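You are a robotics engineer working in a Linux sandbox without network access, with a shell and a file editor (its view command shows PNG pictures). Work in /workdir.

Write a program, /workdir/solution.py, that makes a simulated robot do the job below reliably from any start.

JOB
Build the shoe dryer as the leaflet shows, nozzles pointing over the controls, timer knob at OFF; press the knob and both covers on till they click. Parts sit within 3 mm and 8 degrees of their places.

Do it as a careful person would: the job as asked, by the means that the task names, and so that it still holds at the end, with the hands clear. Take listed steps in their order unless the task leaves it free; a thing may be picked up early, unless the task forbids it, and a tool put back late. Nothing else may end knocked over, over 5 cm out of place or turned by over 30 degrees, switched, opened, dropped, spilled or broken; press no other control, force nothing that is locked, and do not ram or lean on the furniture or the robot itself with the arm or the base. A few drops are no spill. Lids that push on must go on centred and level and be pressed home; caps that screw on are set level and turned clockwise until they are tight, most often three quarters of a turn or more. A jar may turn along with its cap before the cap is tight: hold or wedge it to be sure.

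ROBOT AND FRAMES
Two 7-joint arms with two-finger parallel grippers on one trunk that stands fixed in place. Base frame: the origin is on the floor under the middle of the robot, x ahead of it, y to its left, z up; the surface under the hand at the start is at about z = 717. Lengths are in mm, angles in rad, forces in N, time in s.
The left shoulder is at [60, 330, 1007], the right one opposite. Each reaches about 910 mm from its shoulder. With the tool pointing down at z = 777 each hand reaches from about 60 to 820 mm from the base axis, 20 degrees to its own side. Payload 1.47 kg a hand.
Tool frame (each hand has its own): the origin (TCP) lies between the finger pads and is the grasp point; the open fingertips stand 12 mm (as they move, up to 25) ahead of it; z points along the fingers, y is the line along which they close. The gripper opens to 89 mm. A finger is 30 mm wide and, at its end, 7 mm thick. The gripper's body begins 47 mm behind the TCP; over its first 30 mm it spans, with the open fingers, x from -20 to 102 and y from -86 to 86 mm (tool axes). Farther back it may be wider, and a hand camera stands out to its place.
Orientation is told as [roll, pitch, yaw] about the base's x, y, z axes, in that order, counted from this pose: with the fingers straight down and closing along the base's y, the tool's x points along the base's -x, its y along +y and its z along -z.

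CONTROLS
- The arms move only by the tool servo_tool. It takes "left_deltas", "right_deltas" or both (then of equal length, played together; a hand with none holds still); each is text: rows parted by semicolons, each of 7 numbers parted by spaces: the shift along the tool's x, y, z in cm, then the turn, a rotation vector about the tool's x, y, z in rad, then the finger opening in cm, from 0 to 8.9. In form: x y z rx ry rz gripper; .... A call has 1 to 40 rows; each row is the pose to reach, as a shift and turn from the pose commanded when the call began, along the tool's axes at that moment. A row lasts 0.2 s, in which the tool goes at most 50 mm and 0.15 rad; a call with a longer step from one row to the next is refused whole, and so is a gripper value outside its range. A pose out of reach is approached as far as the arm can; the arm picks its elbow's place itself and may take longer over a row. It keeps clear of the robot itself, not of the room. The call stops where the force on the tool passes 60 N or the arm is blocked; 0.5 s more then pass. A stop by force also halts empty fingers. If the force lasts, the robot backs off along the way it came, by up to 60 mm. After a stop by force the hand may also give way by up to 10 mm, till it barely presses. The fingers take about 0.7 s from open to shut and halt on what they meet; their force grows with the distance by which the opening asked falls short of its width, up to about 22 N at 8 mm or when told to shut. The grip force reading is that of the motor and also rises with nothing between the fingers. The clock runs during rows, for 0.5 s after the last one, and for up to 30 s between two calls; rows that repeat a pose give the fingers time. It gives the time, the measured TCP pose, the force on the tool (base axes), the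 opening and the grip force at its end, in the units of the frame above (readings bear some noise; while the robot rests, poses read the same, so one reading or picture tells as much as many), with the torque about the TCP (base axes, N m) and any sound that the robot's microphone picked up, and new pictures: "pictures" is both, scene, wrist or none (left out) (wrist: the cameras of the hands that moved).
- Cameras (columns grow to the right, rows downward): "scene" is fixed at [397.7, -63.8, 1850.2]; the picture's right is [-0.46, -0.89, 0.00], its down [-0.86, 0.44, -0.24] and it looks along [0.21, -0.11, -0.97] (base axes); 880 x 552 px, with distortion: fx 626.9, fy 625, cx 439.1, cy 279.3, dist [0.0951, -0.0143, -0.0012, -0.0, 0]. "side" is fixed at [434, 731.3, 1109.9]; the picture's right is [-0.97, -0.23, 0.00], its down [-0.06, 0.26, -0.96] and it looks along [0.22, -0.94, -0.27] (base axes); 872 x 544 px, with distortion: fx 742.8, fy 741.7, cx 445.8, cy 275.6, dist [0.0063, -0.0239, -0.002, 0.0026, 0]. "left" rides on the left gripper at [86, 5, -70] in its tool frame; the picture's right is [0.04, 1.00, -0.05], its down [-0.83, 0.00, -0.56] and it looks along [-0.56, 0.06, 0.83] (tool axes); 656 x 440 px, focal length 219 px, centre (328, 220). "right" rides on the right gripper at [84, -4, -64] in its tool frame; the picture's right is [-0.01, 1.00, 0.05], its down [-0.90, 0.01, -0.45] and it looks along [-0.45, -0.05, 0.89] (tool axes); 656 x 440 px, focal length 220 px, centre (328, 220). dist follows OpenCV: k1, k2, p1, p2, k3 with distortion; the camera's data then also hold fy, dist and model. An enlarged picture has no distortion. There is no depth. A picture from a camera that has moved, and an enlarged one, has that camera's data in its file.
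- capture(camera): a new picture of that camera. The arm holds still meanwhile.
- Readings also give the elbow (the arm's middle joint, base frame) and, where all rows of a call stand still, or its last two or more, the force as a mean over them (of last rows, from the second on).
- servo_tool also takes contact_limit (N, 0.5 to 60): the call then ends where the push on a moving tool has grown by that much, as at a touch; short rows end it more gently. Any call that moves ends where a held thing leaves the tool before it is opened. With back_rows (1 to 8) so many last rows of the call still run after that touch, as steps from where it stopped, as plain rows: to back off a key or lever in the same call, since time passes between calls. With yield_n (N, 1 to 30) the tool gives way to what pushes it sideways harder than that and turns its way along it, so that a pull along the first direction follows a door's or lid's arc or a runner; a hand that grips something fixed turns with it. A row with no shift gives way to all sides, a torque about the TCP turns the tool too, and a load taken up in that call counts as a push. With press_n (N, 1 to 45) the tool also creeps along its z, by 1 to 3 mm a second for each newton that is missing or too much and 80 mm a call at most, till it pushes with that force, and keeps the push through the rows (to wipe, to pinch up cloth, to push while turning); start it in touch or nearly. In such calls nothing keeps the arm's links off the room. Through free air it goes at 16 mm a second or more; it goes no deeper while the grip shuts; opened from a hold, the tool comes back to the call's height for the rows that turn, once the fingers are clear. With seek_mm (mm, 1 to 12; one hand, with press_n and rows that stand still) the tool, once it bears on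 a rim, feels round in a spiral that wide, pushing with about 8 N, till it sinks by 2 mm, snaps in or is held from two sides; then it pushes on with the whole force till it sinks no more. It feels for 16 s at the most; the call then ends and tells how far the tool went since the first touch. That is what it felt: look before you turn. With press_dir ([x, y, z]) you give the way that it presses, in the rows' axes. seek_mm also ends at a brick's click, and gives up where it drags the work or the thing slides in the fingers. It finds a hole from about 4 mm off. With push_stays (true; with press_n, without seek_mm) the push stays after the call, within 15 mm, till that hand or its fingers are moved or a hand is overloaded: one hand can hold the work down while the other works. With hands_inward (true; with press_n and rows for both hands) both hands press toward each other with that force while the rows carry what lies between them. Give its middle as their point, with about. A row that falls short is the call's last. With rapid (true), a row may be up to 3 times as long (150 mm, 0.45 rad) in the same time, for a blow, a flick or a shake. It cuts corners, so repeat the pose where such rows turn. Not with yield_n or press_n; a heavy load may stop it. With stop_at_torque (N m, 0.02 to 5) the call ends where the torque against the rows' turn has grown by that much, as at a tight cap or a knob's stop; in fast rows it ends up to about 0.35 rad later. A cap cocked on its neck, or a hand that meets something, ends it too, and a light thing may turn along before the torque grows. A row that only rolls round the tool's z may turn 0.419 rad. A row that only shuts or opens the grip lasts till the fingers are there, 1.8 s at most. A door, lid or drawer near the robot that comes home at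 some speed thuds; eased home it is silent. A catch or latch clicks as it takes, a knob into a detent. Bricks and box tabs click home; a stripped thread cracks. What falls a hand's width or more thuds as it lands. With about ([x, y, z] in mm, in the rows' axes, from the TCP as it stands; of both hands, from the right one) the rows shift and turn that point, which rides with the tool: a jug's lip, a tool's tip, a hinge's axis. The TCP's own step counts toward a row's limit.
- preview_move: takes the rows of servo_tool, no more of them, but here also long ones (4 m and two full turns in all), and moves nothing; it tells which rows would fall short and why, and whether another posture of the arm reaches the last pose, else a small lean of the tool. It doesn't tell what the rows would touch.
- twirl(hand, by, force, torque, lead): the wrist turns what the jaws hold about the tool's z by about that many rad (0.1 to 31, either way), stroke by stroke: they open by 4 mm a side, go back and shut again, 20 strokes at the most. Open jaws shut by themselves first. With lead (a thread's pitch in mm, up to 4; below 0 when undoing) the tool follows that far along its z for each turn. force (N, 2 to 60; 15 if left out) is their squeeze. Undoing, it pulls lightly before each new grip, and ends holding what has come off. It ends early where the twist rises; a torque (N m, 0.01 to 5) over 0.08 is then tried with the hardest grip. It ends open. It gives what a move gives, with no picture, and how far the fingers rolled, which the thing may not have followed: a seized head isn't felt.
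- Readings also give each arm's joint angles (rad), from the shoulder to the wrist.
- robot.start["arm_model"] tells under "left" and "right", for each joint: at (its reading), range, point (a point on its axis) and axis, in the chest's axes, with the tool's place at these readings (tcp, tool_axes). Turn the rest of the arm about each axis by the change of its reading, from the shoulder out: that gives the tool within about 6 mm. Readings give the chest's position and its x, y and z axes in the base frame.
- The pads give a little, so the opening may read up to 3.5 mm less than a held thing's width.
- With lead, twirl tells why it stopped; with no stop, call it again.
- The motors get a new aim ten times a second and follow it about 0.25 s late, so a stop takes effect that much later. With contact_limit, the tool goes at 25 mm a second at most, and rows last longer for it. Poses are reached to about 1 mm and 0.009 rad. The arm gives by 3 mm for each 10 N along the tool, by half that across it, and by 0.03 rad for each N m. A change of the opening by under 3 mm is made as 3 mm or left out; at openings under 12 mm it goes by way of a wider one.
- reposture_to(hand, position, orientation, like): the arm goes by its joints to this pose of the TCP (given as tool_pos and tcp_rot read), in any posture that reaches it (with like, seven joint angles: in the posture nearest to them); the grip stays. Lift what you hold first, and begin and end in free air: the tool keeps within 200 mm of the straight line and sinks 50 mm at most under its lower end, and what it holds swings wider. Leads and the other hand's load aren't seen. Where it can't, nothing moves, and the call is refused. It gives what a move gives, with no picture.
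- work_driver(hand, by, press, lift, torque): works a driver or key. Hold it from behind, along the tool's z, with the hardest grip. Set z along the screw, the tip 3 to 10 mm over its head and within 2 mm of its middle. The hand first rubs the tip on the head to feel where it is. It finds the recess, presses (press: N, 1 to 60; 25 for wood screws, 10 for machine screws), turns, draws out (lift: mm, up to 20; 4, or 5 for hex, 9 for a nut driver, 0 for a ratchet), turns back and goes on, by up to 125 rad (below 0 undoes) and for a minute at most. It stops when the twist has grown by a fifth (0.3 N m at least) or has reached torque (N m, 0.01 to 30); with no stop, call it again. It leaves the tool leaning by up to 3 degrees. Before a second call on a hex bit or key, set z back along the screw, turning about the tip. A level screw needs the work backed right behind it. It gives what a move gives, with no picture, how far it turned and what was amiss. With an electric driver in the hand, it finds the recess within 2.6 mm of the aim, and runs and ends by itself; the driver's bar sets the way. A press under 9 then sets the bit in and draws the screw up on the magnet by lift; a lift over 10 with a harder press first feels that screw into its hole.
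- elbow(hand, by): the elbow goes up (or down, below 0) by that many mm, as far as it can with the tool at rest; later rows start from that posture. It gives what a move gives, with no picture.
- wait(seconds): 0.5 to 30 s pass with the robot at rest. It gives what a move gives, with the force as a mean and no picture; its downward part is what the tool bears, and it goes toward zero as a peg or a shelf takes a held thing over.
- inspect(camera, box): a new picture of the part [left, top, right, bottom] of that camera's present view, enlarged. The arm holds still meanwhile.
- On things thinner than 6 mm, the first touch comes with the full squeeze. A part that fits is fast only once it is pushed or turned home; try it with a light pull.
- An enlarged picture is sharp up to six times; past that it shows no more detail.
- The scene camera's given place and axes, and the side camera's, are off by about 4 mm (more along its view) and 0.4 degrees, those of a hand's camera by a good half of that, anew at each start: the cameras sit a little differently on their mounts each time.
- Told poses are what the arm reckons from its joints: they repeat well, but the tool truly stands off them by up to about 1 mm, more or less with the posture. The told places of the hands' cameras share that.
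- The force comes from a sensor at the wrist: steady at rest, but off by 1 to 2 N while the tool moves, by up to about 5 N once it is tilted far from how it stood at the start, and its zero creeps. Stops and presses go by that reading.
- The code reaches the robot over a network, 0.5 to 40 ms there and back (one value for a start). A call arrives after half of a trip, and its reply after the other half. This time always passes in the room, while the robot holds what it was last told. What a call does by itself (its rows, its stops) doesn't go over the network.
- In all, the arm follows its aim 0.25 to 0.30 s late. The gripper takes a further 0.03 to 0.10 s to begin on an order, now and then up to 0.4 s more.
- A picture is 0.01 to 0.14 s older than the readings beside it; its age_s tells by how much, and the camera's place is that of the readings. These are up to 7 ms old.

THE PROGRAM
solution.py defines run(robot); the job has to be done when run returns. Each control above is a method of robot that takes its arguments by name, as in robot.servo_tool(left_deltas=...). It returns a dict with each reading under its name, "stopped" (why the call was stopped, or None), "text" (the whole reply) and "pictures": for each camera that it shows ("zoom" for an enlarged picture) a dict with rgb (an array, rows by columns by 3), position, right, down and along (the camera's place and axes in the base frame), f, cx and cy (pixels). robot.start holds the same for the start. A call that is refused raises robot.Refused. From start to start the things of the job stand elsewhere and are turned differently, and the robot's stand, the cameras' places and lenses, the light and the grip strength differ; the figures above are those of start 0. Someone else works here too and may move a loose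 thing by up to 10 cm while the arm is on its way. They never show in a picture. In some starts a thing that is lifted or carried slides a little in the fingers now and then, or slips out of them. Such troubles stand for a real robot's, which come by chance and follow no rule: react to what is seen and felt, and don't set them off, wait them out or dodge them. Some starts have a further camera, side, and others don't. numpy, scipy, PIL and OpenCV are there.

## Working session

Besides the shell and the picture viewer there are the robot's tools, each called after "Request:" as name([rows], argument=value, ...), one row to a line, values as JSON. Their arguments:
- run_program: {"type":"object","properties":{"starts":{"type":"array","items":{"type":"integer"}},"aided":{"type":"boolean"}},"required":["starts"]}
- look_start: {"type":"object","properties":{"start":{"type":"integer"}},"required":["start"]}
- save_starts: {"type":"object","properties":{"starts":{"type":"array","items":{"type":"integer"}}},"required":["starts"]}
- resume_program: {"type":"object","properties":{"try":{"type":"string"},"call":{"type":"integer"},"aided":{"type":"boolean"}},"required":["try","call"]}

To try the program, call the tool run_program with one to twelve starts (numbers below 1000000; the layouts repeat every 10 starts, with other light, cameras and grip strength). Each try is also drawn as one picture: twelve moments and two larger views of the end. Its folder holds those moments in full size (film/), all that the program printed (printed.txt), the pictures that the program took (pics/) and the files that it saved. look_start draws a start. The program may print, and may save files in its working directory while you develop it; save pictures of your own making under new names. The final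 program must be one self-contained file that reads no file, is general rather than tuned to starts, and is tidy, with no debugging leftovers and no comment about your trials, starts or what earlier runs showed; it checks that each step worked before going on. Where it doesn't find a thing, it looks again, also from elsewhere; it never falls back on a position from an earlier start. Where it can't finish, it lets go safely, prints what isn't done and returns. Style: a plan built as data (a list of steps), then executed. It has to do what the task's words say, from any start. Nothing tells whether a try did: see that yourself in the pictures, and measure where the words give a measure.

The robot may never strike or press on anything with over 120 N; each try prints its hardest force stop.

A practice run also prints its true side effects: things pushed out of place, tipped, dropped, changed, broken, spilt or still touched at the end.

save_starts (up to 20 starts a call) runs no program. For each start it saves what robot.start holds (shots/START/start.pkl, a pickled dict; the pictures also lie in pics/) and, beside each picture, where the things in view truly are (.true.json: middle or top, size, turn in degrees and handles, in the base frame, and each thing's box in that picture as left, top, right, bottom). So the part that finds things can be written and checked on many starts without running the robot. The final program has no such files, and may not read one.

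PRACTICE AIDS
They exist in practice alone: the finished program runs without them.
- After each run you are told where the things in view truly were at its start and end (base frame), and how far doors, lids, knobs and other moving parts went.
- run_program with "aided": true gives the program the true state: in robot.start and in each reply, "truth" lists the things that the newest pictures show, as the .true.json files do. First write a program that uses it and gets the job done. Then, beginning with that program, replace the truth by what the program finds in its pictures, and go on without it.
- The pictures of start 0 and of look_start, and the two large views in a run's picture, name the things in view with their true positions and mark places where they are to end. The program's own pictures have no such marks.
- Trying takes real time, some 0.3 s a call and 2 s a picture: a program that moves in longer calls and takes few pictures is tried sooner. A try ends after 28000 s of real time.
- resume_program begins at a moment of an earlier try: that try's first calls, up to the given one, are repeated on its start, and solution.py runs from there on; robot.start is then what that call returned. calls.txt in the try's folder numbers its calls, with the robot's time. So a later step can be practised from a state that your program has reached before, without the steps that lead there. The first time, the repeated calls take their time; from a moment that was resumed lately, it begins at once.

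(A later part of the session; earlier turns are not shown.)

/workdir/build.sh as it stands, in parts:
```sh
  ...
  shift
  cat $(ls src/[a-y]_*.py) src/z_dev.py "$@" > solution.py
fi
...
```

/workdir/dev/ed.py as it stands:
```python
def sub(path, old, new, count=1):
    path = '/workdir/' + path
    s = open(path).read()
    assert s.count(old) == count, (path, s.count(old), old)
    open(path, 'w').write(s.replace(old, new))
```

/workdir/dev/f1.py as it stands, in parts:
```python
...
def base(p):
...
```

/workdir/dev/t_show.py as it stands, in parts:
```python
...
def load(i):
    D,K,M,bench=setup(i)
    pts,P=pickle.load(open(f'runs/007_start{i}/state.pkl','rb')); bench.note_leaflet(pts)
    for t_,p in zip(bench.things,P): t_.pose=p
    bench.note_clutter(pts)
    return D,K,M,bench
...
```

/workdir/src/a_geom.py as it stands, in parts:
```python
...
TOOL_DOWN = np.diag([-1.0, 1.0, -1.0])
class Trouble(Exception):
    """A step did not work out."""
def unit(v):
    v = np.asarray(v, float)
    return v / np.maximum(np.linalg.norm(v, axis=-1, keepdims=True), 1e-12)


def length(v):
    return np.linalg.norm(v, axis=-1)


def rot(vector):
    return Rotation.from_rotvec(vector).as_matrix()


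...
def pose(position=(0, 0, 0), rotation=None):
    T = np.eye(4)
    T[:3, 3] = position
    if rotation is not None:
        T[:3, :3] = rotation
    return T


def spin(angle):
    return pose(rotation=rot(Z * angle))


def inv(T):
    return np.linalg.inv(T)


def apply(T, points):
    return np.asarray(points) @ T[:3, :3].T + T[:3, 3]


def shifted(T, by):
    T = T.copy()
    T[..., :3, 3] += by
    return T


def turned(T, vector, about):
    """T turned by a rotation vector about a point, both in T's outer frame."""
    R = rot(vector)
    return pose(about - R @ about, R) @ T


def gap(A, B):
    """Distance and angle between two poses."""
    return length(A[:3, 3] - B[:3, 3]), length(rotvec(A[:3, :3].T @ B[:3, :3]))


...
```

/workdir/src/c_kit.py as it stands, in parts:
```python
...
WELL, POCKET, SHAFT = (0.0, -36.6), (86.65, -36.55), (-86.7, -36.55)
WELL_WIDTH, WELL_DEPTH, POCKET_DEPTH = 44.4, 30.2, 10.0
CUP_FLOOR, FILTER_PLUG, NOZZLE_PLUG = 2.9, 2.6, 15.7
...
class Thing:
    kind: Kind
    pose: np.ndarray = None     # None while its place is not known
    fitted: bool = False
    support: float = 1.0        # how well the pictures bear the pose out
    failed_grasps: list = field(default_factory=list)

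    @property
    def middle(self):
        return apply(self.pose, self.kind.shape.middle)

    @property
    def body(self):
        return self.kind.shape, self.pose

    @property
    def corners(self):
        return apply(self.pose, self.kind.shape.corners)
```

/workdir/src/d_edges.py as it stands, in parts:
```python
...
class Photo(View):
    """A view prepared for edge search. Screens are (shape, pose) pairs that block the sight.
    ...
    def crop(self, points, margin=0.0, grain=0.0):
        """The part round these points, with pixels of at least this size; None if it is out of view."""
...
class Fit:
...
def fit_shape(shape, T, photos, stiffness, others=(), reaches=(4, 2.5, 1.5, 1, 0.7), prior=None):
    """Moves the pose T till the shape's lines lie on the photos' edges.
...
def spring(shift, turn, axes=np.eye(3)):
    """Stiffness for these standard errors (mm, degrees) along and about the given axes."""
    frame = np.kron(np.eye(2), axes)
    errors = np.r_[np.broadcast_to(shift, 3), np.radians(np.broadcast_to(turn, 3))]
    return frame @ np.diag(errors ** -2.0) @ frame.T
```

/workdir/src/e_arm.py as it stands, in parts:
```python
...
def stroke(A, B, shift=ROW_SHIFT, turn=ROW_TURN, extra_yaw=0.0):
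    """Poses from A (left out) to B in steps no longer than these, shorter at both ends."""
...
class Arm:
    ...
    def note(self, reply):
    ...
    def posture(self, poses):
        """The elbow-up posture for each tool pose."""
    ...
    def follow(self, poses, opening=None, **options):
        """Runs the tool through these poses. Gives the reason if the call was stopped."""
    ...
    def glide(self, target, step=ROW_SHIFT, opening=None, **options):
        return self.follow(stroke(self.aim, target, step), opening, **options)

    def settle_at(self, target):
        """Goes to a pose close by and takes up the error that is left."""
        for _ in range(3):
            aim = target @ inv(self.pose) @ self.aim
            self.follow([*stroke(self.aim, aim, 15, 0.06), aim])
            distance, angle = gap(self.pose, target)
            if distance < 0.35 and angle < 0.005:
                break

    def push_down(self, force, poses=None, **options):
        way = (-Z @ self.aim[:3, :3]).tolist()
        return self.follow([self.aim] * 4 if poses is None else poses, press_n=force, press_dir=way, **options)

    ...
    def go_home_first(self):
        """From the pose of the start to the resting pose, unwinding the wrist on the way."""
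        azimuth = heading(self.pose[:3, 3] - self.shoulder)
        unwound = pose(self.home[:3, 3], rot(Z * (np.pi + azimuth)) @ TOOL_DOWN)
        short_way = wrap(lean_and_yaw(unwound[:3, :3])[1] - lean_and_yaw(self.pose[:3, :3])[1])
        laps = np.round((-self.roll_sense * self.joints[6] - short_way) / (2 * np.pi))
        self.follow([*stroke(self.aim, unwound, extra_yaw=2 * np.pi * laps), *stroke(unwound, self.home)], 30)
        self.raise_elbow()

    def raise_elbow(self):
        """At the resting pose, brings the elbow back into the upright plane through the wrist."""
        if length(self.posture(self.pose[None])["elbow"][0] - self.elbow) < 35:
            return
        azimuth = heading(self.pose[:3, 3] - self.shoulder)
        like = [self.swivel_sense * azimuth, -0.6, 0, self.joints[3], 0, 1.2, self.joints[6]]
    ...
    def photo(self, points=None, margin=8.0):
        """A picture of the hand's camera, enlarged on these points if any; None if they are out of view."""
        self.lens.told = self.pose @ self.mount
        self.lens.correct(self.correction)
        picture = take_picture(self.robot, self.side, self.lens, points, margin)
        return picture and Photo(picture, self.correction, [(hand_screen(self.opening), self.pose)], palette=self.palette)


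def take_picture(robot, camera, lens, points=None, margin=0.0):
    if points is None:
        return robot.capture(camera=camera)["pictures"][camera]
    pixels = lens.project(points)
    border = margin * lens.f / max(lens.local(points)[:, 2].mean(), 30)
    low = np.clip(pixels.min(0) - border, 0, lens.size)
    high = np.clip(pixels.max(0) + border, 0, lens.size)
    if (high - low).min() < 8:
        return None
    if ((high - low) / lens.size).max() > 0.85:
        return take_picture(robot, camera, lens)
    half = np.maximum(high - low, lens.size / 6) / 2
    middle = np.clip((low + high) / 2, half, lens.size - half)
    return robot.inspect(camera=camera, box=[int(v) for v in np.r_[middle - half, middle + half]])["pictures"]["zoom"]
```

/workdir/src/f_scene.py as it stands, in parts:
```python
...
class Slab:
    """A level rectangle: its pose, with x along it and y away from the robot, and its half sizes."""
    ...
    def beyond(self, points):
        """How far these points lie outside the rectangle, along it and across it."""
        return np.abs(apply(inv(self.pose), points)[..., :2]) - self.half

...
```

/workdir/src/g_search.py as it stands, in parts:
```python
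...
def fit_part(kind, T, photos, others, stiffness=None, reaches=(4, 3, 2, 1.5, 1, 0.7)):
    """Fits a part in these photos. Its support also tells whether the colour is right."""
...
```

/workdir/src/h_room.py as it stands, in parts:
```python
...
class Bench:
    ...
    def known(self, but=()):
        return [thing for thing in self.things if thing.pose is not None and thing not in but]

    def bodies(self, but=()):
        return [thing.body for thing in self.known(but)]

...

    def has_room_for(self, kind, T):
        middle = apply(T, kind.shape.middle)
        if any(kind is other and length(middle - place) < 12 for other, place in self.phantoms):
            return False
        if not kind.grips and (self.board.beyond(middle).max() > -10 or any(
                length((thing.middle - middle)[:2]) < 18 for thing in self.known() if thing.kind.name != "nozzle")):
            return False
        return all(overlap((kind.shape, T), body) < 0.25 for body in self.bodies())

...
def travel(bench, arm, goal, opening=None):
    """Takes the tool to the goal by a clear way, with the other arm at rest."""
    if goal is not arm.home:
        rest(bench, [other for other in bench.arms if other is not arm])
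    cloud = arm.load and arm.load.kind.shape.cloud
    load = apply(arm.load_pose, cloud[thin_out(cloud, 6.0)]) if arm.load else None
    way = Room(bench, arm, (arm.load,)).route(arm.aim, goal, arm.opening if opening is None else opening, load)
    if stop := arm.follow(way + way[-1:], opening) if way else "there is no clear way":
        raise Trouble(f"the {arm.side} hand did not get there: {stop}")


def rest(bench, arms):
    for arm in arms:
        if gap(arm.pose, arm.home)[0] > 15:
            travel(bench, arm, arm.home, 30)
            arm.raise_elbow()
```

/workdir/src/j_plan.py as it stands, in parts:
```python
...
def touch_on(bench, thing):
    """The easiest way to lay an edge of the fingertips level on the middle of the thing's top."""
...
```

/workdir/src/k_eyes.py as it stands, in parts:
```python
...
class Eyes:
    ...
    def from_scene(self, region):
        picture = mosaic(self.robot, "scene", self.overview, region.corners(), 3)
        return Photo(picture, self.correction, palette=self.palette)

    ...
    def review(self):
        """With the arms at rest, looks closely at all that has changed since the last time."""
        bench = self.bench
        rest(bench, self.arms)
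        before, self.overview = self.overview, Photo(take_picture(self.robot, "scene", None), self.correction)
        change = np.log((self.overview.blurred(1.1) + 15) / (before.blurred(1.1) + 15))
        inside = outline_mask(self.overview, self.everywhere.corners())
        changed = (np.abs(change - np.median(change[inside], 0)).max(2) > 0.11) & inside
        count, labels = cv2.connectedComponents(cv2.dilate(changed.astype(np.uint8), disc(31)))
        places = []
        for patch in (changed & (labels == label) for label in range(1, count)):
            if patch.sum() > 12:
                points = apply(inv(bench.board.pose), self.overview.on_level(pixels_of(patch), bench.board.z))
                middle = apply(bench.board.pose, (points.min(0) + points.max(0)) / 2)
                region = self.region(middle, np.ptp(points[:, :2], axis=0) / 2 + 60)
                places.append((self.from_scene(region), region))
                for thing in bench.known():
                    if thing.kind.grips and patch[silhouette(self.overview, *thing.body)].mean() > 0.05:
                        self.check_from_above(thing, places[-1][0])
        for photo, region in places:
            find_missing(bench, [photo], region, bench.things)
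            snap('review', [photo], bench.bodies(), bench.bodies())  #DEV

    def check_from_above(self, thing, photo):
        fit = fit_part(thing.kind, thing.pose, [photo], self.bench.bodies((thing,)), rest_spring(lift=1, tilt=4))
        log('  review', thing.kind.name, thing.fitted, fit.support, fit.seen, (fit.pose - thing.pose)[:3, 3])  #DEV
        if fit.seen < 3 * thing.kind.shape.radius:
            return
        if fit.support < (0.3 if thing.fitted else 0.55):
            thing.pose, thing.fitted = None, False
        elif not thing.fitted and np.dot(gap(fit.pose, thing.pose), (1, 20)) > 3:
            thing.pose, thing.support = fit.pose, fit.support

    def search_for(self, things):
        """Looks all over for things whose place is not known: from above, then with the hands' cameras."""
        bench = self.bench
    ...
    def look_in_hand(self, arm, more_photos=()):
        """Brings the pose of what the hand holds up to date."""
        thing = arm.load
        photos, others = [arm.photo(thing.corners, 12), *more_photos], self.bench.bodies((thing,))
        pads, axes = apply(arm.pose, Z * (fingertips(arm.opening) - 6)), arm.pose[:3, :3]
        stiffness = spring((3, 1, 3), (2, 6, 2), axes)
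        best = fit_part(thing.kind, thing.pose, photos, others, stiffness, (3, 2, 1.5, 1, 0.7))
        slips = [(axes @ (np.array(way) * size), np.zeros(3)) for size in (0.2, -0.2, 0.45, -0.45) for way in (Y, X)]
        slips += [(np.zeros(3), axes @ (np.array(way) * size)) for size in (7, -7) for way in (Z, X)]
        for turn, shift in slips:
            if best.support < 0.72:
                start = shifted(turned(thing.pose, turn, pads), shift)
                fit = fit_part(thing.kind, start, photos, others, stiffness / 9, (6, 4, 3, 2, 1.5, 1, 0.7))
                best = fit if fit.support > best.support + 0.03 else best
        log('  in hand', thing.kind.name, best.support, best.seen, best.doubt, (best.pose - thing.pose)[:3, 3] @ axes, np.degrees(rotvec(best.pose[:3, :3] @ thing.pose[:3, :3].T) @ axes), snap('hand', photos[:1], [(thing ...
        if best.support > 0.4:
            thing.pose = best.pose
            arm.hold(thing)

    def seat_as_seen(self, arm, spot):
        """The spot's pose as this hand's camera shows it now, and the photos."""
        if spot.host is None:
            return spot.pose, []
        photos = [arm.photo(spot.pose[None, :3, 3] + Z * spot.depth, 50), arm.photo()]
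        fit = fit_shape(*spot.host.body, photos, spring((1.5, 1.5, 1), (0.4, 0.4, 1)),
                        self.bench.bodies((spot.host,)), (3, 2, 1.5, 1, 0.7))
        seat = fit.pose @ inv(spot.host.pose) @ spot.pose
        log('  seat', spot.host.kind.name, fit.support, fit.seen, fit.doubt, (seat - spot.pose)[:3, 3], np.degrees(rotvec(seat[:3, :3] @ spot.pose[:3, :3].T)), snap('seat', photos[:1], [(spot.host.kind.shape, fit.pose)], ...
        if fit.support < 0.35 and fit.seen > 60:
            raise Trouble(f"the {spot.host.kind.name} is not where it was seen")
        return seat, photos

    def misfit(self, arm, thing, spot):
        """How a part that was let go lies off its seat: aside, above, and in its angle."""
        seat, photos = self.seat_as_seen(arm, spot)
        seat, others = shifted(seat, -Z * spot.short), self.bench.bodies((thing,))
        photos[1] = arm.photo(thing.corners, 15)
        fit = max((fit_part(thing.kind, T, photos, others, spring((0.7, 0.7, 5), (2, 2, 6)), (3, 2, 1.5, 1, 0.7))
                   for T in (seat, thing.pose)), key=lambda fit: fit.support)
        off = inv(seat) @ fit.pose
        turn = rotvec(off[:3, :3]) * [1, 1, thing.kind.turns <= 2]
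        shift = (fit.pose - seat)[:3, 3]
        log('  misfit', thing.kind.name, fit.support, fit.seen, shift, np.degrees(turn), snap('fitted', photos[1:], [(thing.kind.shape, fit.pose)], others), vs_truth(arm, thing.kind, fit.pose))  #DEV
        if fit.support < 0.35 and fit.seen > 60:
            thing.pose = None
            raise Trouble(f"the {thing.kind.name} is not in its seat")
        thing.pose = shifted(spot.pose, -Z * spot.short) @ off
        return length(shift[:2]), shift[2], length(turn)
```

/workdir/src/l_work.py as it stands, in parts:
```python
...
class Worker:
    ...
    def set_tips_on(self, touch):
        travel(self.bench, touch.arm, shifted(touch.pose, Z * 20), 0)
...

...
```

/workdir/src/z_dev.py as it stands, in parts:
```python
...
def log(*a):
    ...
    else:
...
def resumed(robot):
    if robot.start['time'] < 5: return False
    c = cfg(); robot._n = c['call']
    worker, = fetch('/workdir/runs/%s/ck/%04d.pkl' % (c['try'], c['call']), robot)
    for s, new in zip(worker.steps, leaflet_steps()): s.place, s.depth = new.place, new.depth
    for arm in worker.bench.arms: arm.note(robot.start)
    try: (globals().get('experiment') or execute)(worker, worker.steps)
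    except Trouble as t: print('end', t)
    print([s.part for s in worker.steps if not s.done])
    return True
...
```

Request:
run_program(starts=[13], aided=true)

```text
start 13: the program ran to its end; ended at 77 s after 44 calls; force stops 0; side effects: none; picture: runs/010_start13/film.png
truly, at the start (base frame, mm): fan wheel middle [607.0, 10.0, 736.0], turned 101.0 degrees; air filter middle [544.0, -76.0, 730.0], turned 11.0 degrees; cedar block middle [780.0, -351.0, 734.0], turned -94.0 degrees; drip cup middle [583.0, 190.0, 729.0], turned -68.0 degrees; long air tube middle [769.0, 72.0, 791.0], turned 81.0 degrees; toe nozzle middle [867.0, 202.0, 731.0], turned 125.0 degrees; drip cup middle [527.0, 58.0, 726.0], turned -62.0 degrees; long air tube middle [682.0, 85.0, 791.0], turned 84.0 degrees; toe nozzle middle [682.0, 229.0, 731.0], turned -98.0 degrees; drip cup middle [546.0, -542.0, 726.0], turned -2.0 degrees; short air tube middle [703.0, -522.0, 762.0], turned 86.0 degrees; toe nozzle middle [728.0, -439.0, 731.0], turned -3.0 degrees; drip cup middle [489.0, -401.0, 729.0], turned -119.0 degrees; short air tube middle [607.0, -233.0, 762.0], turned 19.0 degrees; toe nozzle middle [615.0, -481.0, 731.0], turned 88.0 degrees; intake cover middle [620.0, -80.0, 732.0], turned 180.0 degrees
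truly, at the end (base frame, mm): fan wheel middle [607.0, 10.0, 736.0], turned 101.0 degrees; air filter middle [544.0, -76.0, 730.0], turned 11.0 degrees; cedar block middle [780.0, -351.0, 734.0], turned -94.0 degrees; drip cup middle [583.0, 190.0, 729.0], turned -68.0 degrees; long air tube middle [769.0, 72.0, 791.0], turned 81.0 degrees; toe nozzle middle [867.0, 202.0, 731.0], turned 125.0 degrees; drip cup middle [527.0, 58.0, 726.0], turned -62.0 degrees; long air tube middle [682.0, 85.0, 791.0], turned 84.0 degrees; toe nozzle middle [682.0, 229.0, 731.0], turned -98.0 degrees; drip cup middle [546.0, -542.0, 726.0], turned -2.0 degrees; short air tube middle [703.0, -522.0, 762.0], turned 86.0 degrees; toe nozzle middle [728.0, -439.0, 731.0], turned -3.0 degrees; drip cup middle [489.0, -401.0, 729.0], turned -119.0 degrees; short air tube middle [607.0, -233.0, 762.0], turned 19.0 degrees; toe nozzle middle [615.0, -481.0, 731.0], turned 88.0 degrees; intake cover middle [620.0, -80.0, 732.0], turned 180.0 degrees
ght_elbow: [-121.0, -397.0, 1233.8]
chest position: [0.1, -0.1, 1007.1]
chest axes: [[1.0, 0.0, 0.0], [0.0, 1.0, 0.0], [0.0, 0.0, 1.0]] None [ 0.3   0.76  0.14  1.15 -0.12  0.84  1.55] 12.870541241977246 [760.2  49.7 949.9]
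back with roll
   [675. 101. 962.] [ 0.16  0.42  0.23  1.62 -0.12  0.79  1.12] lat 20 [ 222.1  291.9 1254.1]
   [579. 160. 976.] [ 0.01  0.08  0.3   2.   -0.01  0.82  0.52] lat 6 [ 132.9  313.1 1295.2]
   [482. 219. 991.] [ 0.   -0.25  0.23  2.27  0.1   0.96 -0.11] lat -17 [  37.1  317.9 1303.9]
   [ 384.  279. 1004.] [ 0.03 -0.57  0.09  2.47  0.08  1.18 -0.69] lat -18 [ -55.1  328.  1281.9]
   [ 301.  330. 1017.] [ 0.1  -0.86 -0.07  2.58 -0.05  1.42 -1.15] lat 21 [-125.9  351.1 1238.1]
None [ 0.09 -0.85 -0.07  2.57 -0.05  1.42 -1.15] 21.439757742088712 [ 301.   329.9 1017.2]
out to 450 then roll
   [ 422.  330. 1017.] [ 0.12 -0.4  -0.1   2.29 -0.04  1.25 -1.17] lat 13 [  -4.1  343.1 1297. ]
   [ 510.  329. 1016.] [ 0.13 -0.09 -0.12  2.   -0.01  1.23 -1.19] lat 2 [  85.   332.9 1304. ]
   [ 510.  329. 1017.] [ 0.1  -0.09 -0.1   2.   -0.01  1.23 -0.74] lat 3 [  85.   332.9 1304. ]
   [ 510.  330. 1017.] [ 0.08 -0.1  -0.08  2.   -0.01  1.23 -0.23] lat 1 [  84.9  331.9 1304.2]
   [ 510.  330. 1017.] [ 0.06 -0.1  -0.06  2.   -0.    1.23  0.29] lat 2 [  84.   332.1 1304.2]
   [ 510.  329. 1017.] [ 0.04 -0.1  -0.04  2.   -0.    1.23  0.8 ] lat 1 [  84.   331.2 1303.8]
   [ 510.  330. 1017.] [ 0.01 -0.1  -0.01  2.   -0.    1.23  1.31] lat 0 [  83.9  330.2 1304. ]
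   [ 510.  330. 1016.] [ 0.01 -0.1  -0.01  2.   -0.    1.23  1.5 ] lat 0 [  83.9  330.2 1304. ]
None [ 0.01 -0.1  -0.01  2.   -0.    1.23  1.5 ] 0.3364494289734941 [ 509.6  329.6 1016.5]
in with roll 1.5
   [ 388.  330. 1017.] [ 0.   -0.52  0.    2.38  0.    1.28  1.5 ] lat 0 [ -38.9  330.1 1288.1]
   [ 301.  330. 1017.] [-0.01 -0.85  0.01  2.58  0.01  1.41  1.5 ] lat -3 [-126.  327. 1239.]
out with roll 1.5
   [ 422.  330. 1017.] [-0.03 -0.39  0.02  2.29  0.01  1.25  1.5 ] lat -3 [  -4.1  326.9 1298.1]
   [ 510.  330. 1016.] [-0.03 -0.09  0.03  2.    0.    1.23  1.5 ] lat 0 [  84.9  329.1 1304. ]
roll 2.4
   [ 510.  330. 1017.] [-0.05 -0.09  0.05  2.    0.    1.23  1.95] lat 0 [  84.   329.1 1304.2]
   [ 510.  330. 1017.] [-0.07 -0.09  0.07  2.    0.01  1.23  2.4 ] lat -1 [  85.1  328.  1304. ]
   [ 387.  330. 1016.] [-0.03 -0.52  0.03  2.38  0.01  1.28  2.39] lat -5 [ -40.1  324.7 1287. ]
   [ 300.  330. 1016.] [-0.04 -0.86  0.03  2.58  0.02  1.42  2.38] lat -10 [-127.  320. 1238.]
```

```bash
cd /workdir && head -30 runs/010_start13/printed.txt | cut -c1-200; grep -E "^ *[0-9]+ +#" runs/009_start13/log.txt | sed -n '/#344/,$p' | cut -c1-170;  grep -n "^36[0-9]" runs/009_start13/calls.txt | cut -c1-300 | head
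```

```text
out, no roll
   [ 401.  268. 1002.] [ 0.22 -0.51 -0.04  2.44 -0.01  1.13 -1.1 ] lat 6 [ -34.9  353.  1288.1]
   [515. 199. 985.] [ 0.28 -0.13 -0.01  2.18  0.03  0.9  -1.12] lat 0 [  74.   326.1 1304.1]
   [631. 129. 969.] [ 0.3   0.25  0.03  1.81  0.01  0.79 -1.14] lat 1 [ 178.2  291.  1277.1]
   [746.  58. 952.] [ 0.34  0.69  0.05  1.25 -0.04  0.82 -1.17] lat 5 [ 272.  252. 1201.]
   [759.  50. 950.] [ 0.35  0.75  0.06  1.15 -0.04  0.84 -1.18] lat 5 [ 283.   246.2 1185.1]
back
   [660. 110. 964.] [ 0.3   0.35  0.06  1.7  -0.02  0.78 -1.14] lat 4 [ 202.9  283.  1264. ]
   [544. 181. 980.] [ 0.25 -0.03  0.04  2.1   0.03  0.86 -1.13] lat 0 [ 100.9  316.9 1302. ]
   [430. 251. 998.] [ 0.2  -0.42 -0.01  2.39  0.02  1.06 -1.12] lat 1 [  -8.9  345.2 1296. ]
   [ 314.  321. 1014.] [ 0.13 -0.81 -0.07  2.57 -0.04  1.37 -1.13] lat 20 [-114.9  355.9 1245.9]
   [ 301.  330. 1017.] [ 0.11 -0.85 -0.08  2.58 -0.06  1.42 -1.13] lat 25 [-125.1  354.9 1239.1]
out roll to +1.5
   [ 384.  278. 1005.] [ 0.06 -0.57  0.07  2.47  0.07  1.17 -0.68] lat -13 [ -55.1  332.9 1280.9]
   [483. 219. 990.] [-0.01 -0.24  0.24  2.26  0.1   0.96 -0.11] lat -16 [  38.9  317.9 1304.1]
   [579. 160. 976.] [ 0.    0.09  0.32  1.99 -0.02  0.83  0.53] lat 6 [ 135.   313.  1295.2]
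   [676. 102. 962.] [ 0.15  0.42  0.25  1.62 -0.13  0.79  1.12] lat 21 [ 222.9  293.1 1253.9]
   [760.  50. 950.] [ 0.3   0.76  0.14  1.14 -0.12  0.85  1.55] lat 12 [ 287.1  253.  1183.9]
still
   [ 0.3   0.76  0.14  1.15 -0.12  0.84  1.55] lat 12
   [ 0.3   0.76  0.14  1.15 -0.12  0.84  1.55] lat 12
-0.1, 0.0]
right_ft_torque: [0.0, -0.01, 0.0]
right_opening: 30.0
right_grasp_force: 0.0
right_joint angles: [0.298, -0.876, -0.208, 2.574, -0.161, 1.433, -1.009]
right_elbow: [-121.0, -397.0, 1233.8]
chest position: [0.1, -0.1, 1007.1]
chest axes: [[1.0, 0.0, 0.0], [0.0, 1.0, 0.0], [0.0, 0.0, 1.0]] None [ 0.3   0.76  0.14  1.15 -0.12  0.84  1.55] 12.870541241977246 [760.2  49.7 949.9]
back with roll
 629    #344 t=585 r 17  at [ 569.7 -104.4  788.4] err [-0.   0.  -0.6] 0.003 o 69.70 F [0.2 0.3 0. ] elb 98  
 630    #346 t=586 r 2  at [ 574. -109.  780.] err [ 0.3 -1.  -0.7] 0.005 o 69.70 F [-0.1  0.   0. ] elb 97  
 632    #347 t=589 r 10 {'contact_limit': 5} at [ 587.2 -117.7  751.6] err [0.  0.3 0.5] 0.004 o 69.70 F [ 0.1  0.4 -0.1] elb 101  
 635    #348 t=591 r 1  at [ 587.2 -117.7  751.7] err [0.  0.3 0.6] 0.004 o 52.40 F [ 0.1  0.4 -0.1] elb 101  
 637    #349 t=593 r 7 {'contact_limit': 20} at [ 586.9 -117.5  781.2] err [-0.3  0.5  0.1] 0.005 o 52.40 F [ 0.2  0.3 -0.2] elb 99  
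 641    #351 t=596 r 12  at [794.4 -45.2 834.4] err [-0.2 -0.2 -0.5] 0.003 o 52.40 F [ 0.1  0.3 -0.2] elb 89  
 644    #355 t=597 r 3  at [791.6 -44.3 826.9] err [-0.1 -0.1 -0.3] 0.004 o 52.40 F [0.2 0.3 0. ] elb 92  
 647    #356 t=599 r 16 {'contact_limit': 6} at [792.4 -44.3 822.5] err [ 0.7 -0.1 25.3] 0.004 o 52.40 F [0.3 0.5 0.6] elb 92 stopped in row 7 (right hand): the force on 
 651    #357 t=601 r 14 {'contact_limit': 6} at [792.4 -44.5 822.5] err [ 0.  -0.2 25.6] 0.002 o 52.40 F [0.2 0.4 0.5] elb 90 stopped in row 5 (right hand): the force on 
 662    #358 t=606 r 4 {'press_n': 12, 'press_dir': [-0.51, -0.01, 0.86], 'seek_mm': 4} at [791.2 -47.2 798.5] err [ -1.2  -2.7 -24. ] 0.015 o 52.40 F [-0.1  0.3  0.4] el
 664    #359 t=606 r 2 {'contact_limit': 6} at [791.2 -47.  798.4] err [0.  0.2 1.5] 0.002 o 52.40 F [-0.4  0.5  2.6] elb 91  
 665    #360 t=607 r 1  at [791.1 -47.  796.3] err [-0.1  0.2 -0.6] 0.002 o 63.70 F [ 0.1  0.5 -0.1] elb 91  
 666    #361 t=609 r 6  at [768.7 -50.  835.4] err [ 0.1 -0.1 -0.3] 0.002 o 63.70 F [ 0.2  0.2 -0.3] elb 102  
 670    #365 t=614 r 18  at [ 334.3 -303.8 1004. ] err [ 34.2  26.3 -13.1] 0.091 o 29.70 F [ 0.4  0.4 -0.3] elb 272 stopped in row 17 (right hand): the arm was blocked; t
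360:360 607.4 s servo_tool
361:361 609.2 s servo_tool
362:362 609.2 s inspect
363:363 609.2 s capture
364:364 609.3 s inspect
365:365 614.0 s servo_tool
```

```bash
cd /workdir && sed -n '/turn 1 call/,/turn 2 call/p' runs/009_start13/log.txt | cut -c1-210 | head -30; ls runs/009_start13/ov | tr '\n' ' '; cat dev/m.py
```

```text
 300 ==== turn 1 call 243 done 6 missing ['peg', 'peg']
 301 MOVE drip cup right cost 3.91 lean 8>19 w 54.34 open [70. 63.] tips [-2.1 -7.9  7.1] from [ 548.3 -543.3  719. ] yaw -0.8 tilt 12.0 to seat [ 774.9 -187.2  768.1] yaw 81.1 tilt 0.0 short 0
 304    #244 t=360 r 26  at [ 548.2 -543.   789.9] err [-1.7  0.9 -0.6] 0.008 o 69.90 F [0.  0.1 0.1] elb 8  
 304   close drip cup 0.93 407.04 0.30 [-2.07  0.93 -0.77] [ 546.2 -542.4  718.3] yaw -1.9 tilt 12.0 10 TRUE off [-0.  -1.7 -1.6] yaw -2.0 tilt 12
 304 MOVE drip cup right cost 3.43 lean 8>19 w 54.34 open [70. 63.] tips [-2.1 -7.9  7.1] from [ 546.2 -542.4  718.3] yaw -1.9 tilt 12.0 to seat [ 774.9 -187.2  768.1] yaw 81.1 tilt 0.0 short 0
 305    #246 t=362 r 2  at [ 546.3 -543.4  779.8] err [-1.1  0.9 -0. ] 0.004 o 69.90 F [0.2 0.  0. ] elb 9  
 306    #247 t=364 r 10 {'contact_limit': 5} at [ 544.5 -549.2  745. ] err [-1.6  0.5 -0.2] 0.009 o 69.90 F [0.2 0.  0.1] elb 12  
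 308    #248 t=366 r 1  at [ 544.5 -549.2  744.9] err [-1.6  0.5 -0.3] 0.009 o 52.40 F [0.1 0.1 0.2] elb 12  
 310    #249 t=368 r 7 {'contact_limit': 20} at [ 544.2 -548.3  775. ] err [-1.9  1.4 -0.2] 0.009 o 52.40 F [-0.1  0.1 -0.2] elb 7  
 311   in hand drip cup 0.90 399.36 0.28 [ 0.07 -0.08 -0.08] [-0.05 -0.17  0.36] 11 TRUE off [ 0.1 -1.2 -1.7] yaw -2.0 tilt 12
 315    #251 t=372 r 18  at [ 775.3 -187.3  831.4] err [-0.2  0.2 -0.6] 0.005 o 52.40 F [ 0.   0.1 -0.3] elb 25  
 315   seat base 0.92 1817.00 0.10 [ 0.74 -0.33 -0.24] [ 0.07 -0.33 -0.07] 12
 317   in hand drip cup 0.77 817.28 0.26 [-1.29  0.45 -1.19] [ 1.6  -0.11  0.97] 13 TRUE off [ 0.9 -0.9 -2.2] yaw 81.0 tilt 2
 320    #255 t=375 r 3  at [ 777.9 -187.5  823.5] err [-0.3 -0.  -0.1] 0.008 o 52.40 F [0.  0.  0.1] elb 21  
 321    #256 t=376 r 3  at [ 778.  -187.7  823.4] err [-0.3 -0.5  0.2] 0.010 o 52.40 F [0.2 0.  0. ] elb 23  
 322    #257 t=377 r 3  at [ 778.7 -187.   823.3] err [ 0.3 -0.2  0.5] 0.006 o 52.40 F [ 0.1 -0.1  0.1] elb 21  
 330    #258 t=381 r 17 {'contact_limit': 6} at [ 777.6 -187.5  797.3] err [-0.8 -0.7  4.5] 0.007 o 52.40 F [-2.7 -1.   1.2] elb 21 stopped in row 17 (right hand): the force on the tool changed by as much as wa
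 330   lowered 28.54 2.55
 334    #259 t=382 r 4 {'contact_limit': 6} at [ 777.6 -187.4  797.3] err [0.  0.1 4. ] 0.000 o 52.40 F [-3.3 -1.5  1.8] elb 21 stopped in row 4 (right hand): the force on the tool changed by as much as was ask
 334   lowered 2.55 2.55
 388    #260 t=400 r 4 {'press_n': 12, 'press_dir': [-0.35, -0.03, 0.94], 'seek_mm': 4} at [ 771.7 -189.8  796.1] err [-5.9 -2.4 -1.2] 0.032 o 52.40 F [7.5 3.9 6. ] elb 19  ['the right tool went since the first
 388   sought 1.30
 391    #261 t=401 r 3 {'contact_limit': 6} at [ 771.4 -190.   796.1] err [-0.3 -0.2  2.8] 0.001 o 52.40 F [5.1 2.6 9. ] elb 18  
 391   lowered 1.30 1.30
 394    #262 t=402 r 1  at [ 771.4 -189.9  796. ] err [-0.3 -0.1  2.7] 0.001 o 63.70 F [ 0.1 -0.1  0. ] elb 18  
 396    #263 t=404 r 6  at [ 752.6 -186.5  826.6] err [-4.2 -3.5 -8.6] 0.024 o 63.70 F [ 0.1  0.  -0.1] elb 19  
 397   seat base 0.29 1941.00 0.13 [-1.26 -0.34  0.85] [-0.82  0.27  0.11] 14
 397 TROUBLE the base is not where it was seen
 399    #266 t=408 r 17  at [ 299.1 -328.3 1018.2] err [-1.   1.8  1.1] 0.007 o 29.70 F [0.3 0.  0.1] elb 11  
 401   review drip cup False 0.80 390.08 [ 0.73  0.97 -0.09]
001_close.jpg 002_hand.jpg 003_seat.jpg 004_hand.jpg 005_seat.jpg 006_fitted.jpg 007_seat.jpg 008_fitted.jpg 009_review.jpg 010_close.jpg 011_hand.jpg 012_seat.jpg 013_hand.jpg 014_seat.jpg 015_review.jpg 016_review.jpg 017_close.jpg 018_hand.jpg 019_seat.jpg 020_hand.jpg 021_seat.jpg 022_review.jpg 023_review.jpg 024_close.jpg 025_hand.jpg 026_seat.jpg 027_hand.jpg 028_review.jpg 029_review.jpg 030_close.jpg 031_hand.jpg 032_seat.jpg 033_hand.jpg 034_seat.jpg 035_review.jpg 036_review.jpg 037_close.jpg 038_hand.jpg 039_seat.jpg 040_hand.jpg 041_seat.jpg 042_fitted.jpg import sys, cv2, numpy as np
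def montage(ims, cols, out=None, scale=1.0):
    ims=[cv2.imread(i) if isinstance(i,str) else i for i in ims]
    ims=[cv2.resize(i,None,fx=scale,fy=scale,interpolation=cv2.INTER_AREA if scale<1 else cv2.INTER_CUBIC) if scale!=1 else i for i in ims]
    h=max(i.shape[0] for i in ims); w=max(i.shape[1] for i in ims)
    rows=(len(ims)+cols-1)//cols
    M=np.zeros((rows*h,cols*w,3),np.uint8)
    for k,i in enumerate(ims):
        if i.ndim==2: i=cv2.cvtColor(i,cv2.COLOR_GRAY2BGR)
        M[k//cols*h:k//cols*h+i.shape[0],k%cols*w:k%cols*w+i.shape[1]]=i
    if out: cv2.imwrite(out,M)
    return M
if __name__=='__main__':
    montage(sys.argv[4:],int(sys.argv[2]),sys.argv[1],float(sys.argv[3]))
```

```bash
cd /workdir/runs/009_start13/ov && python3 /workdir/dev/m.py /workdir/v/a.png 2 0.8 011_hand.jpg 013_hand.jpg 040_hand.jpg 042_fitted.jpg; grep -E "#260|#358" ../log.txt | cut -c170-600
```

```text
19  ['the right tool went since the first touch: [-5.9, -2.6, -0.7]']
lb 91 stopped in row 4 (right hand): it sank and bears again, or is held from two sides; the commanded pose is now the measured one ['the right tool went since the first touch: [-1.7, -3.2, -24.3]']
```

View /workdir/v/a.png

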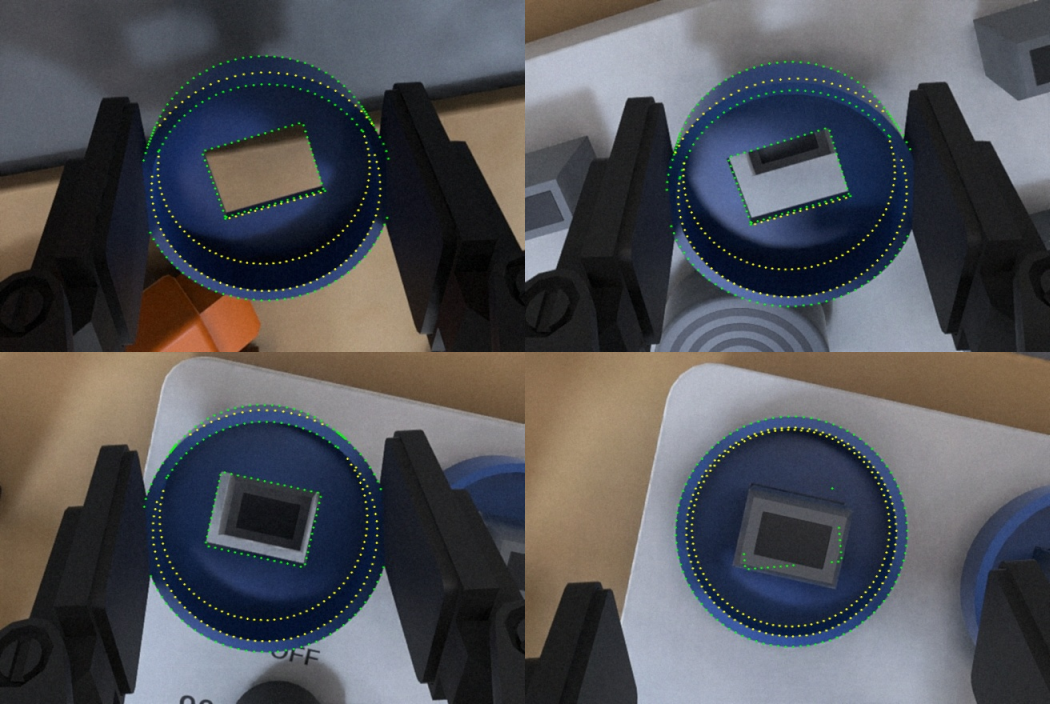

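```bash
cd /workdir && cat > /tmp/e2.py <<'EOF'
exec(open('/workdir/dev/ed.py').read())
p='src/e_arm.py'
sub(p,'''        for _ in range(3):
            aim = target @ inv(self.pose) @ self.aim
            self.follow([*stroke(self.aim, aim, 15, 0.06), aim])
            distance, angle = gap(self.pose, target)
            if distance < 0.35 and angle < 0.005:
                break
''','''        for _ in range(3):
            aim = target @ inv(self.pose) @ self.aim
            self.follow([*stroke(self.aim, aim, 15, 0.06), aim])
            if length((self.pose - target)[:2] @ self.load_pose[:, 3]) < 0.6:
                break
''')
sub(p,'"""Goes to a pose close by and takes up the error that is left."""','"""Goes to a pose close by and takes up the error that is left at the foot of the load."""')
sub(p,'''        self.follow([*stroke(self.aim, unwound, extra_yaw=2 * np.pi * laps), *stroke(unwound, self.home)], 30)
        self.raise_elbow()

    def raise_elbow(self):
        """At the resting pose, brings the elbow back into the upright plane through the wrist."""
        if length(self.posture(self.pose[None])["elbow"][0] - self.elbow) < 35:
            return
''','''        self.cruise([*stroke(self.aim, unwound, extra_yaw=2 * np.pi * laps), *stroke(unwound, self.home)], 30)
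        self.fold_straight()

    def cruise(self, poses, opening=None):
        """Follows a long way in stages, between which the elbow is put up again: it tends to swing out."""
        for stage in np.array_split([*poses, poses[-1]], len(poses) // 9 + 1):
            self.raise_elbow()
            if stop := self.follow(stage, opening):
                return stop
        return self.raise_elbow()

    @property
    def elbow_drift(self):
        return length(self.posture(self.pose[None])["elbow"][0] - self.elbow)

    def raise_elbow(self):
        if self.elbow_drift > 45:
            before = self.elbow_drift, self.pose  #DEV
            with contextlib.suppress(self.robot.Refused):
                self.note(self.robot.elbow(hand=self.side, by=150))
            log('elbow', self.side, before[0], self.elbow_drift, gap(before[1], self.pose)[0])  #DEV

    def fold_straight(self):
        """At the resting pose, brings the elbow back into the upright plane through the wrist."""
        if self.elbow_drift < 25:
            return
''')
sub(p,'''        unwound = pose(self.home[:3, 3], rot(Z * (np.pi + azimuth)) @ TOOL_DOWN)''','''        unwound = pose((self.home + self.pose)[:3, 3] / 2, rot(Z * (np.pi + azimuth)) @ TOOL_DOWN)''')
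sub(p,'''"""A picture of the hand's camera, enlarged on these points if any; None if they are out of view."""''','''"""A picture of the hand's camera, enlarged on these points if any."""''')
sub(p,'return picture and Photo(','return Photo(')
sub(p,'''    if (high - low).min() < 8:
        return None
    if ((high - low) / lens.size).max() > 0.85:''','''    if (high - low).min() < 8 or ((high - low) / lens.size).max() > 0.85:''')
p='src/h_room.py'
sub(p,'arm.follow(way + way[-1:], opening)','arm.cruise(way, opening)')
sub(p,'            arm.raise_elbow()','            arm.fold_straight()')
sub(p,'''    def has_room_for(self, kind, T):''','''    def move_base(self, T):
        """The base has been pushed; what stands on it has gone along."""
        change, deck = T @ inv(self.base.pose), self.deck
        for thing in self.known():
            if thing.fitted or deck.beyond(thing.middle).max() < 0:
                thing.pose = change @ thing.pose

    def has_room_for(self, kind, T):''')
sub('src/c_kit.py','44.4, 30.2, 10.0','44.4, 30.2, 9.2')
sub('src/c_kit.py','''    failed_grasps: list = field(default_factory=list)
''','''    failed_grasps: list = field(default_factory=list)
    checks: int = 0             # how often it was checked in its seat since it was put there
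    clicked: bool = False
''')
p='src/k_eyes.py'
sub(p,'''        before, self.overview = self.overview, Photo(take_picture(self.robot, "scene", None), self.correction)
''','''        self.follow_base()
        before, self.overview = self.overview, Photo(take_picture(self.robot, "scene", None), self.correction)
''')
sub(p,'''    def check_from_above(self, thing, photo):''','''    def follow_base(self):
        """The base stands loose on the board. Finds it again, however far it has been pushed."""
        bench, (shape, T) = self.bench, self.bench.base.body
        level, best = spring((30, 30, 0.01), (0.01, 0.01, 10)), Fit(T, 0.0, 0.0, np.inf)
        near = [(np.zeros(3), 0)]
        far = sorted(((np.array([x, y, 0]), yaw) for x, y in itertools.product(range(-105, 106, 15), repeat=2)
                      for yaw in (0, 0.2, -0.2) if np.hypot(x, y) < 115), key=lambda push: length(push[0]) + 200 * abs(push[1]))
        for margin, pushes in ((25, near), (140, far)):
            photo = self.from_scene(Slab(T, bench.deck.half + margin))
            coarse = photo.crop(apply(T, shape.corners), margin, 1.0)
            for shift, yaw in pushes:
                fit = fit_shape(shape, shifted(T, shift) @ spin(yaw), [coarse], level, reaches=(12, 8, 5, 3))
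                riders = [(thing.kind.shape, fit.pose @ inv(T) @ thing.pose) for thing in bench.known() if thing.fitted]
                best = fit_shape(shape, fit.pose, [photo], level, riders, (3, 2, 1.5, 1)) if fit.support > 0.3 else fit
                if best.support > 0.65:
                    log('  base', best.support, (best.pose - T)[:3, 3], np.degrees(gap(best.pose, T)[1]))  #DEV
                    if np.dot(gap(best.pose, T), (1, 100)) > 1.2:
                        bench.move_base(best.pose)
                    return
        raise Trouble("the base is not in sight")

    def check_from_above(self, thing, photo):''')
sub(p,'''        elif not thing.fitted and np.dot(gap(fit.pose, thing.pose), (1, 20)) > 3:
            thing.pose, thing.support = fit.pose, fit.support
''','''        elif not thing.fitted and np.dot(gap(fit.pose, thing.pose), (1, 20)) > 3:
            thing.pose, thing.support = fit.pose, fit.support
        elif length(apply(fit.pose, thing.kind.shape.middle) - thing.middle) > 3:
            thing.fitted = False
''')
sub(p,'''        slips = [(axes @ (np.array(way) * size), np.zeros(3)) for size in (0.2, -0.2, 0.45, -0.45) for way in (Y, X)]
        slips += [(np.zeros(3), axes @ (np.array(way) * size)) for size in (7, -7) for way in (Z, X)]
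        for turn, shift in slips:
            if best.support < 0.72:
                start = shifted(turned(thing.pose, turn, pads), shift)
                fit = fit_part(thing.kind, start, photos, others, stiffness / 9, (6, 4, 3, 2, 1.5, 1, 0.7))
                best = fit if fit.support > best.support + 0.03 else best
''','''        slips = [(0 * Y, 0 * Y, 0.88)] + [(Y * size, 0 * Y, 0.88) for size in (0.1, -0.1)]
        slips += [(0 * Y, way * size, 0.8) for size in (6, -6) for way in (Z, X)]
        slips += [(way * size, 0 * Y, 0.72) for size in (0.22, -0.22, 0.45, -0.45) for way in (Y, X)]
        for turn, shift, good_enough in slips:
            if best.support < good_enough:
                start = shifted(turned(thing.pose, axes @ turn, pads), axes @ shift)
                fit = fit_part(thing.kind, start, photos, others, stiffness / 9, (6, 4, 3, 2, 1.5, 1, 0.7))
                best = fit if fit.support > best.support + 0.02 else best
''')
sub(p,'''        fit = fit_shape(*spot.host.body, photos, spring((1.5, 1.5, 1), (0.4, 0.4, 1)),
                        self.bench.bodies((spot.host,)), (3, 2, 1.5, 1, 0.7))
''','''        for give, reaches in [(1.5, (3, 2, 1.5, 1, 0.7)), (8, (9, 6, 4, 3, 2, 1.5, 1, 0.7))]:
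            fit = fit_shape(*spot.host.body, photos, spring((give, give, 1), (0.4, 0.4, 0.7 * give)),
                            self.bench.bodies((spot.host,)), reaches)
            if fit.support > 0.75:
                break
''')
sub(p,'''        if fit.support < 0.35 and fit.seen > 60:
            raise Trouble(f"the {spot.host.kind.name}''','''        if fit.support < 0.45 and fit.seen > 60:
            raise Trouble(f"the {spot.host.kind.name}''')
sub(p,'[1, 1, thing.kind.turns <= 2]','[1, 1, thing.kind.turns == 1 or not thing.kind.is_round]')
EOF
python3 /tmp/e2.py && cat > exp/x1.py <<'EOF'

def experiment(worker, steps):
    bench = worker.bench
    thing = next(t for t in bench.things if t.kind.name == 'cedar cover')
    touch = touch_on(bench, thing); arm = touch.arm
    inward = unit((arm.shoulder - thing.middle) * [1, 1, 0])
    for name, opt in [('yield5', dict(yield_n=5)), ('tilt', None), ('yield2', dict(yield_n=2))]:
        log('EXP', name)
        worker.set_tips_on(touch)
        for f in (20, 45):
            if opt is None:
                arm.follow([arm.aim] * 4, press_n=f, press_dir=(unit(-Z + 0.5 * inward) @ arm.aim[:3, :3]).tolist())
            else:
                arm.push_down(f, **opt)
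        for k in range(6):
            arm.follow([shifted(arm.aim, Z * 12 - (opt is None) * 6 * inward)])
        for k in range(2): arm.glide(shifted(touch.pose, Z * 25), 10)
        worker.eyes.review()
EOF
python3 - <<'EOF'
exec(open('/workdir/dev/ed.py').read())
sub('src/z_dev.py','    for arm in worker.bench.arms: arm.note(robot.start)','    for arm in worker.bench.arms: arm.clicked = False; arm.note(robot.start)')
EOF
./build.sh dev exp/x1.py && echo '{"try":"008_start13","call":210}' > dev/cfg.json
```

```text
2492 solution.py
```

Request:
resume_program(try="008_start13", call=210, aided=true)

```text
start 13: the program ran to its end; ended at 381 s after 51 calls; force stops 0; side effects: none; picture: runs/011_start13/film.png
truly, at the start (base frame, mm): fan wheel middle [607.0, 10.0, 736.0], turned 101.0 degrees; air filter middle [544.0, -76.0, 730.0], turned 11.0 degrees; cedar block middle [780.0, -351.0, 734.0], turned -94.0 degrees; drip cup middle [583.0, 190.0, 729.0], turned -68.0 degrees; long air tube middle [769.0, 72.0, 791.0], turned 81.0 degrees; toe nozzle middle [867.0, 202.0, 731.0], turned 125.0 degrees; drip cup middle [527.0, 58.0, 726.0], turned -62.0 degrees; long air tube middle [682.0, 85.0, 791.0], turned 84.0 degrees; toe nozzle middle [682.0, 229.0, 731.0], turned -98.0 degrees; drip cup middle [546.0, -542.0, 726.0], turned -2.0 degrees; short air tube middle [703.0, -522.0, 762.0], turned 86.0 degrees; toe nozzle middle [728.0, -439.0, 731.0], turned -3.0 degrees; drip cup middle [489.0, -401.0, 729.0], turned -119.0 degrees; short air tube middle [607.0, -233.0, 762.0], turned 19.0 degrees; toe nozzle middle [615.0, -481.0, 731.0], turned 88.0 degrees; intake cover middle [620.0, -80.0, 732.0], turned 180.0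 degrees
truly, at the end (base frame, mm): air filter middle [708.0, -140.0, 774.0], turned -90.0 degrees; drip cup middle [583.0, 191.0, 729.0], turned -68.0 degrees; long air tube middle [769.0, 72.0, 791.0], turned 81.0 degrees; toe nozzle middle [868.0, 202.0, 731.0], turned 125.0 degrees; drip cup middle [527.0, 58.0, 726.0], turned -61.0 degrees; long air tube middle [683.0, 85.0, 791.0], turned 84.0 degrees; toe nozzle middle [682.0, 229.0, 731.0], turned -98.0 degrees; drip cup middle [546.0, -542.0, 726.0], turned -2.0 degrees; short air tube middle [703.0, -522.0, 762.0], turned 86.0 degrees; toe nozzle middle [729.0, -439.0, 731.0], turned -2.0 degrees; drip cup middle [489.0, -401.0, 729.0], turned -119.0 degrees; short air tube middle [608.0, -233.0, 762.0], turned 19.0 degrees; toe nozzle middle [615.0, -481.0, 731.0], turned 88.0 degrees; intake cover middle [620.0, -80.0, 732.0], turned 180.0 degrees; cedar cover middle [694.0, -226.0, 778.0], turned -99.0 degrees; timer knob middle [722.0, -53.0, 779.0], turned -99.0 degrees
['intake cover', 'drip cup', 'drip cup', 'drip cup', 'drip cup', 'short tube', 'short tube', 'long tube', 'long tube', 'nozzle', 'nozzle', 'nozzle', 'nozzle']
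```

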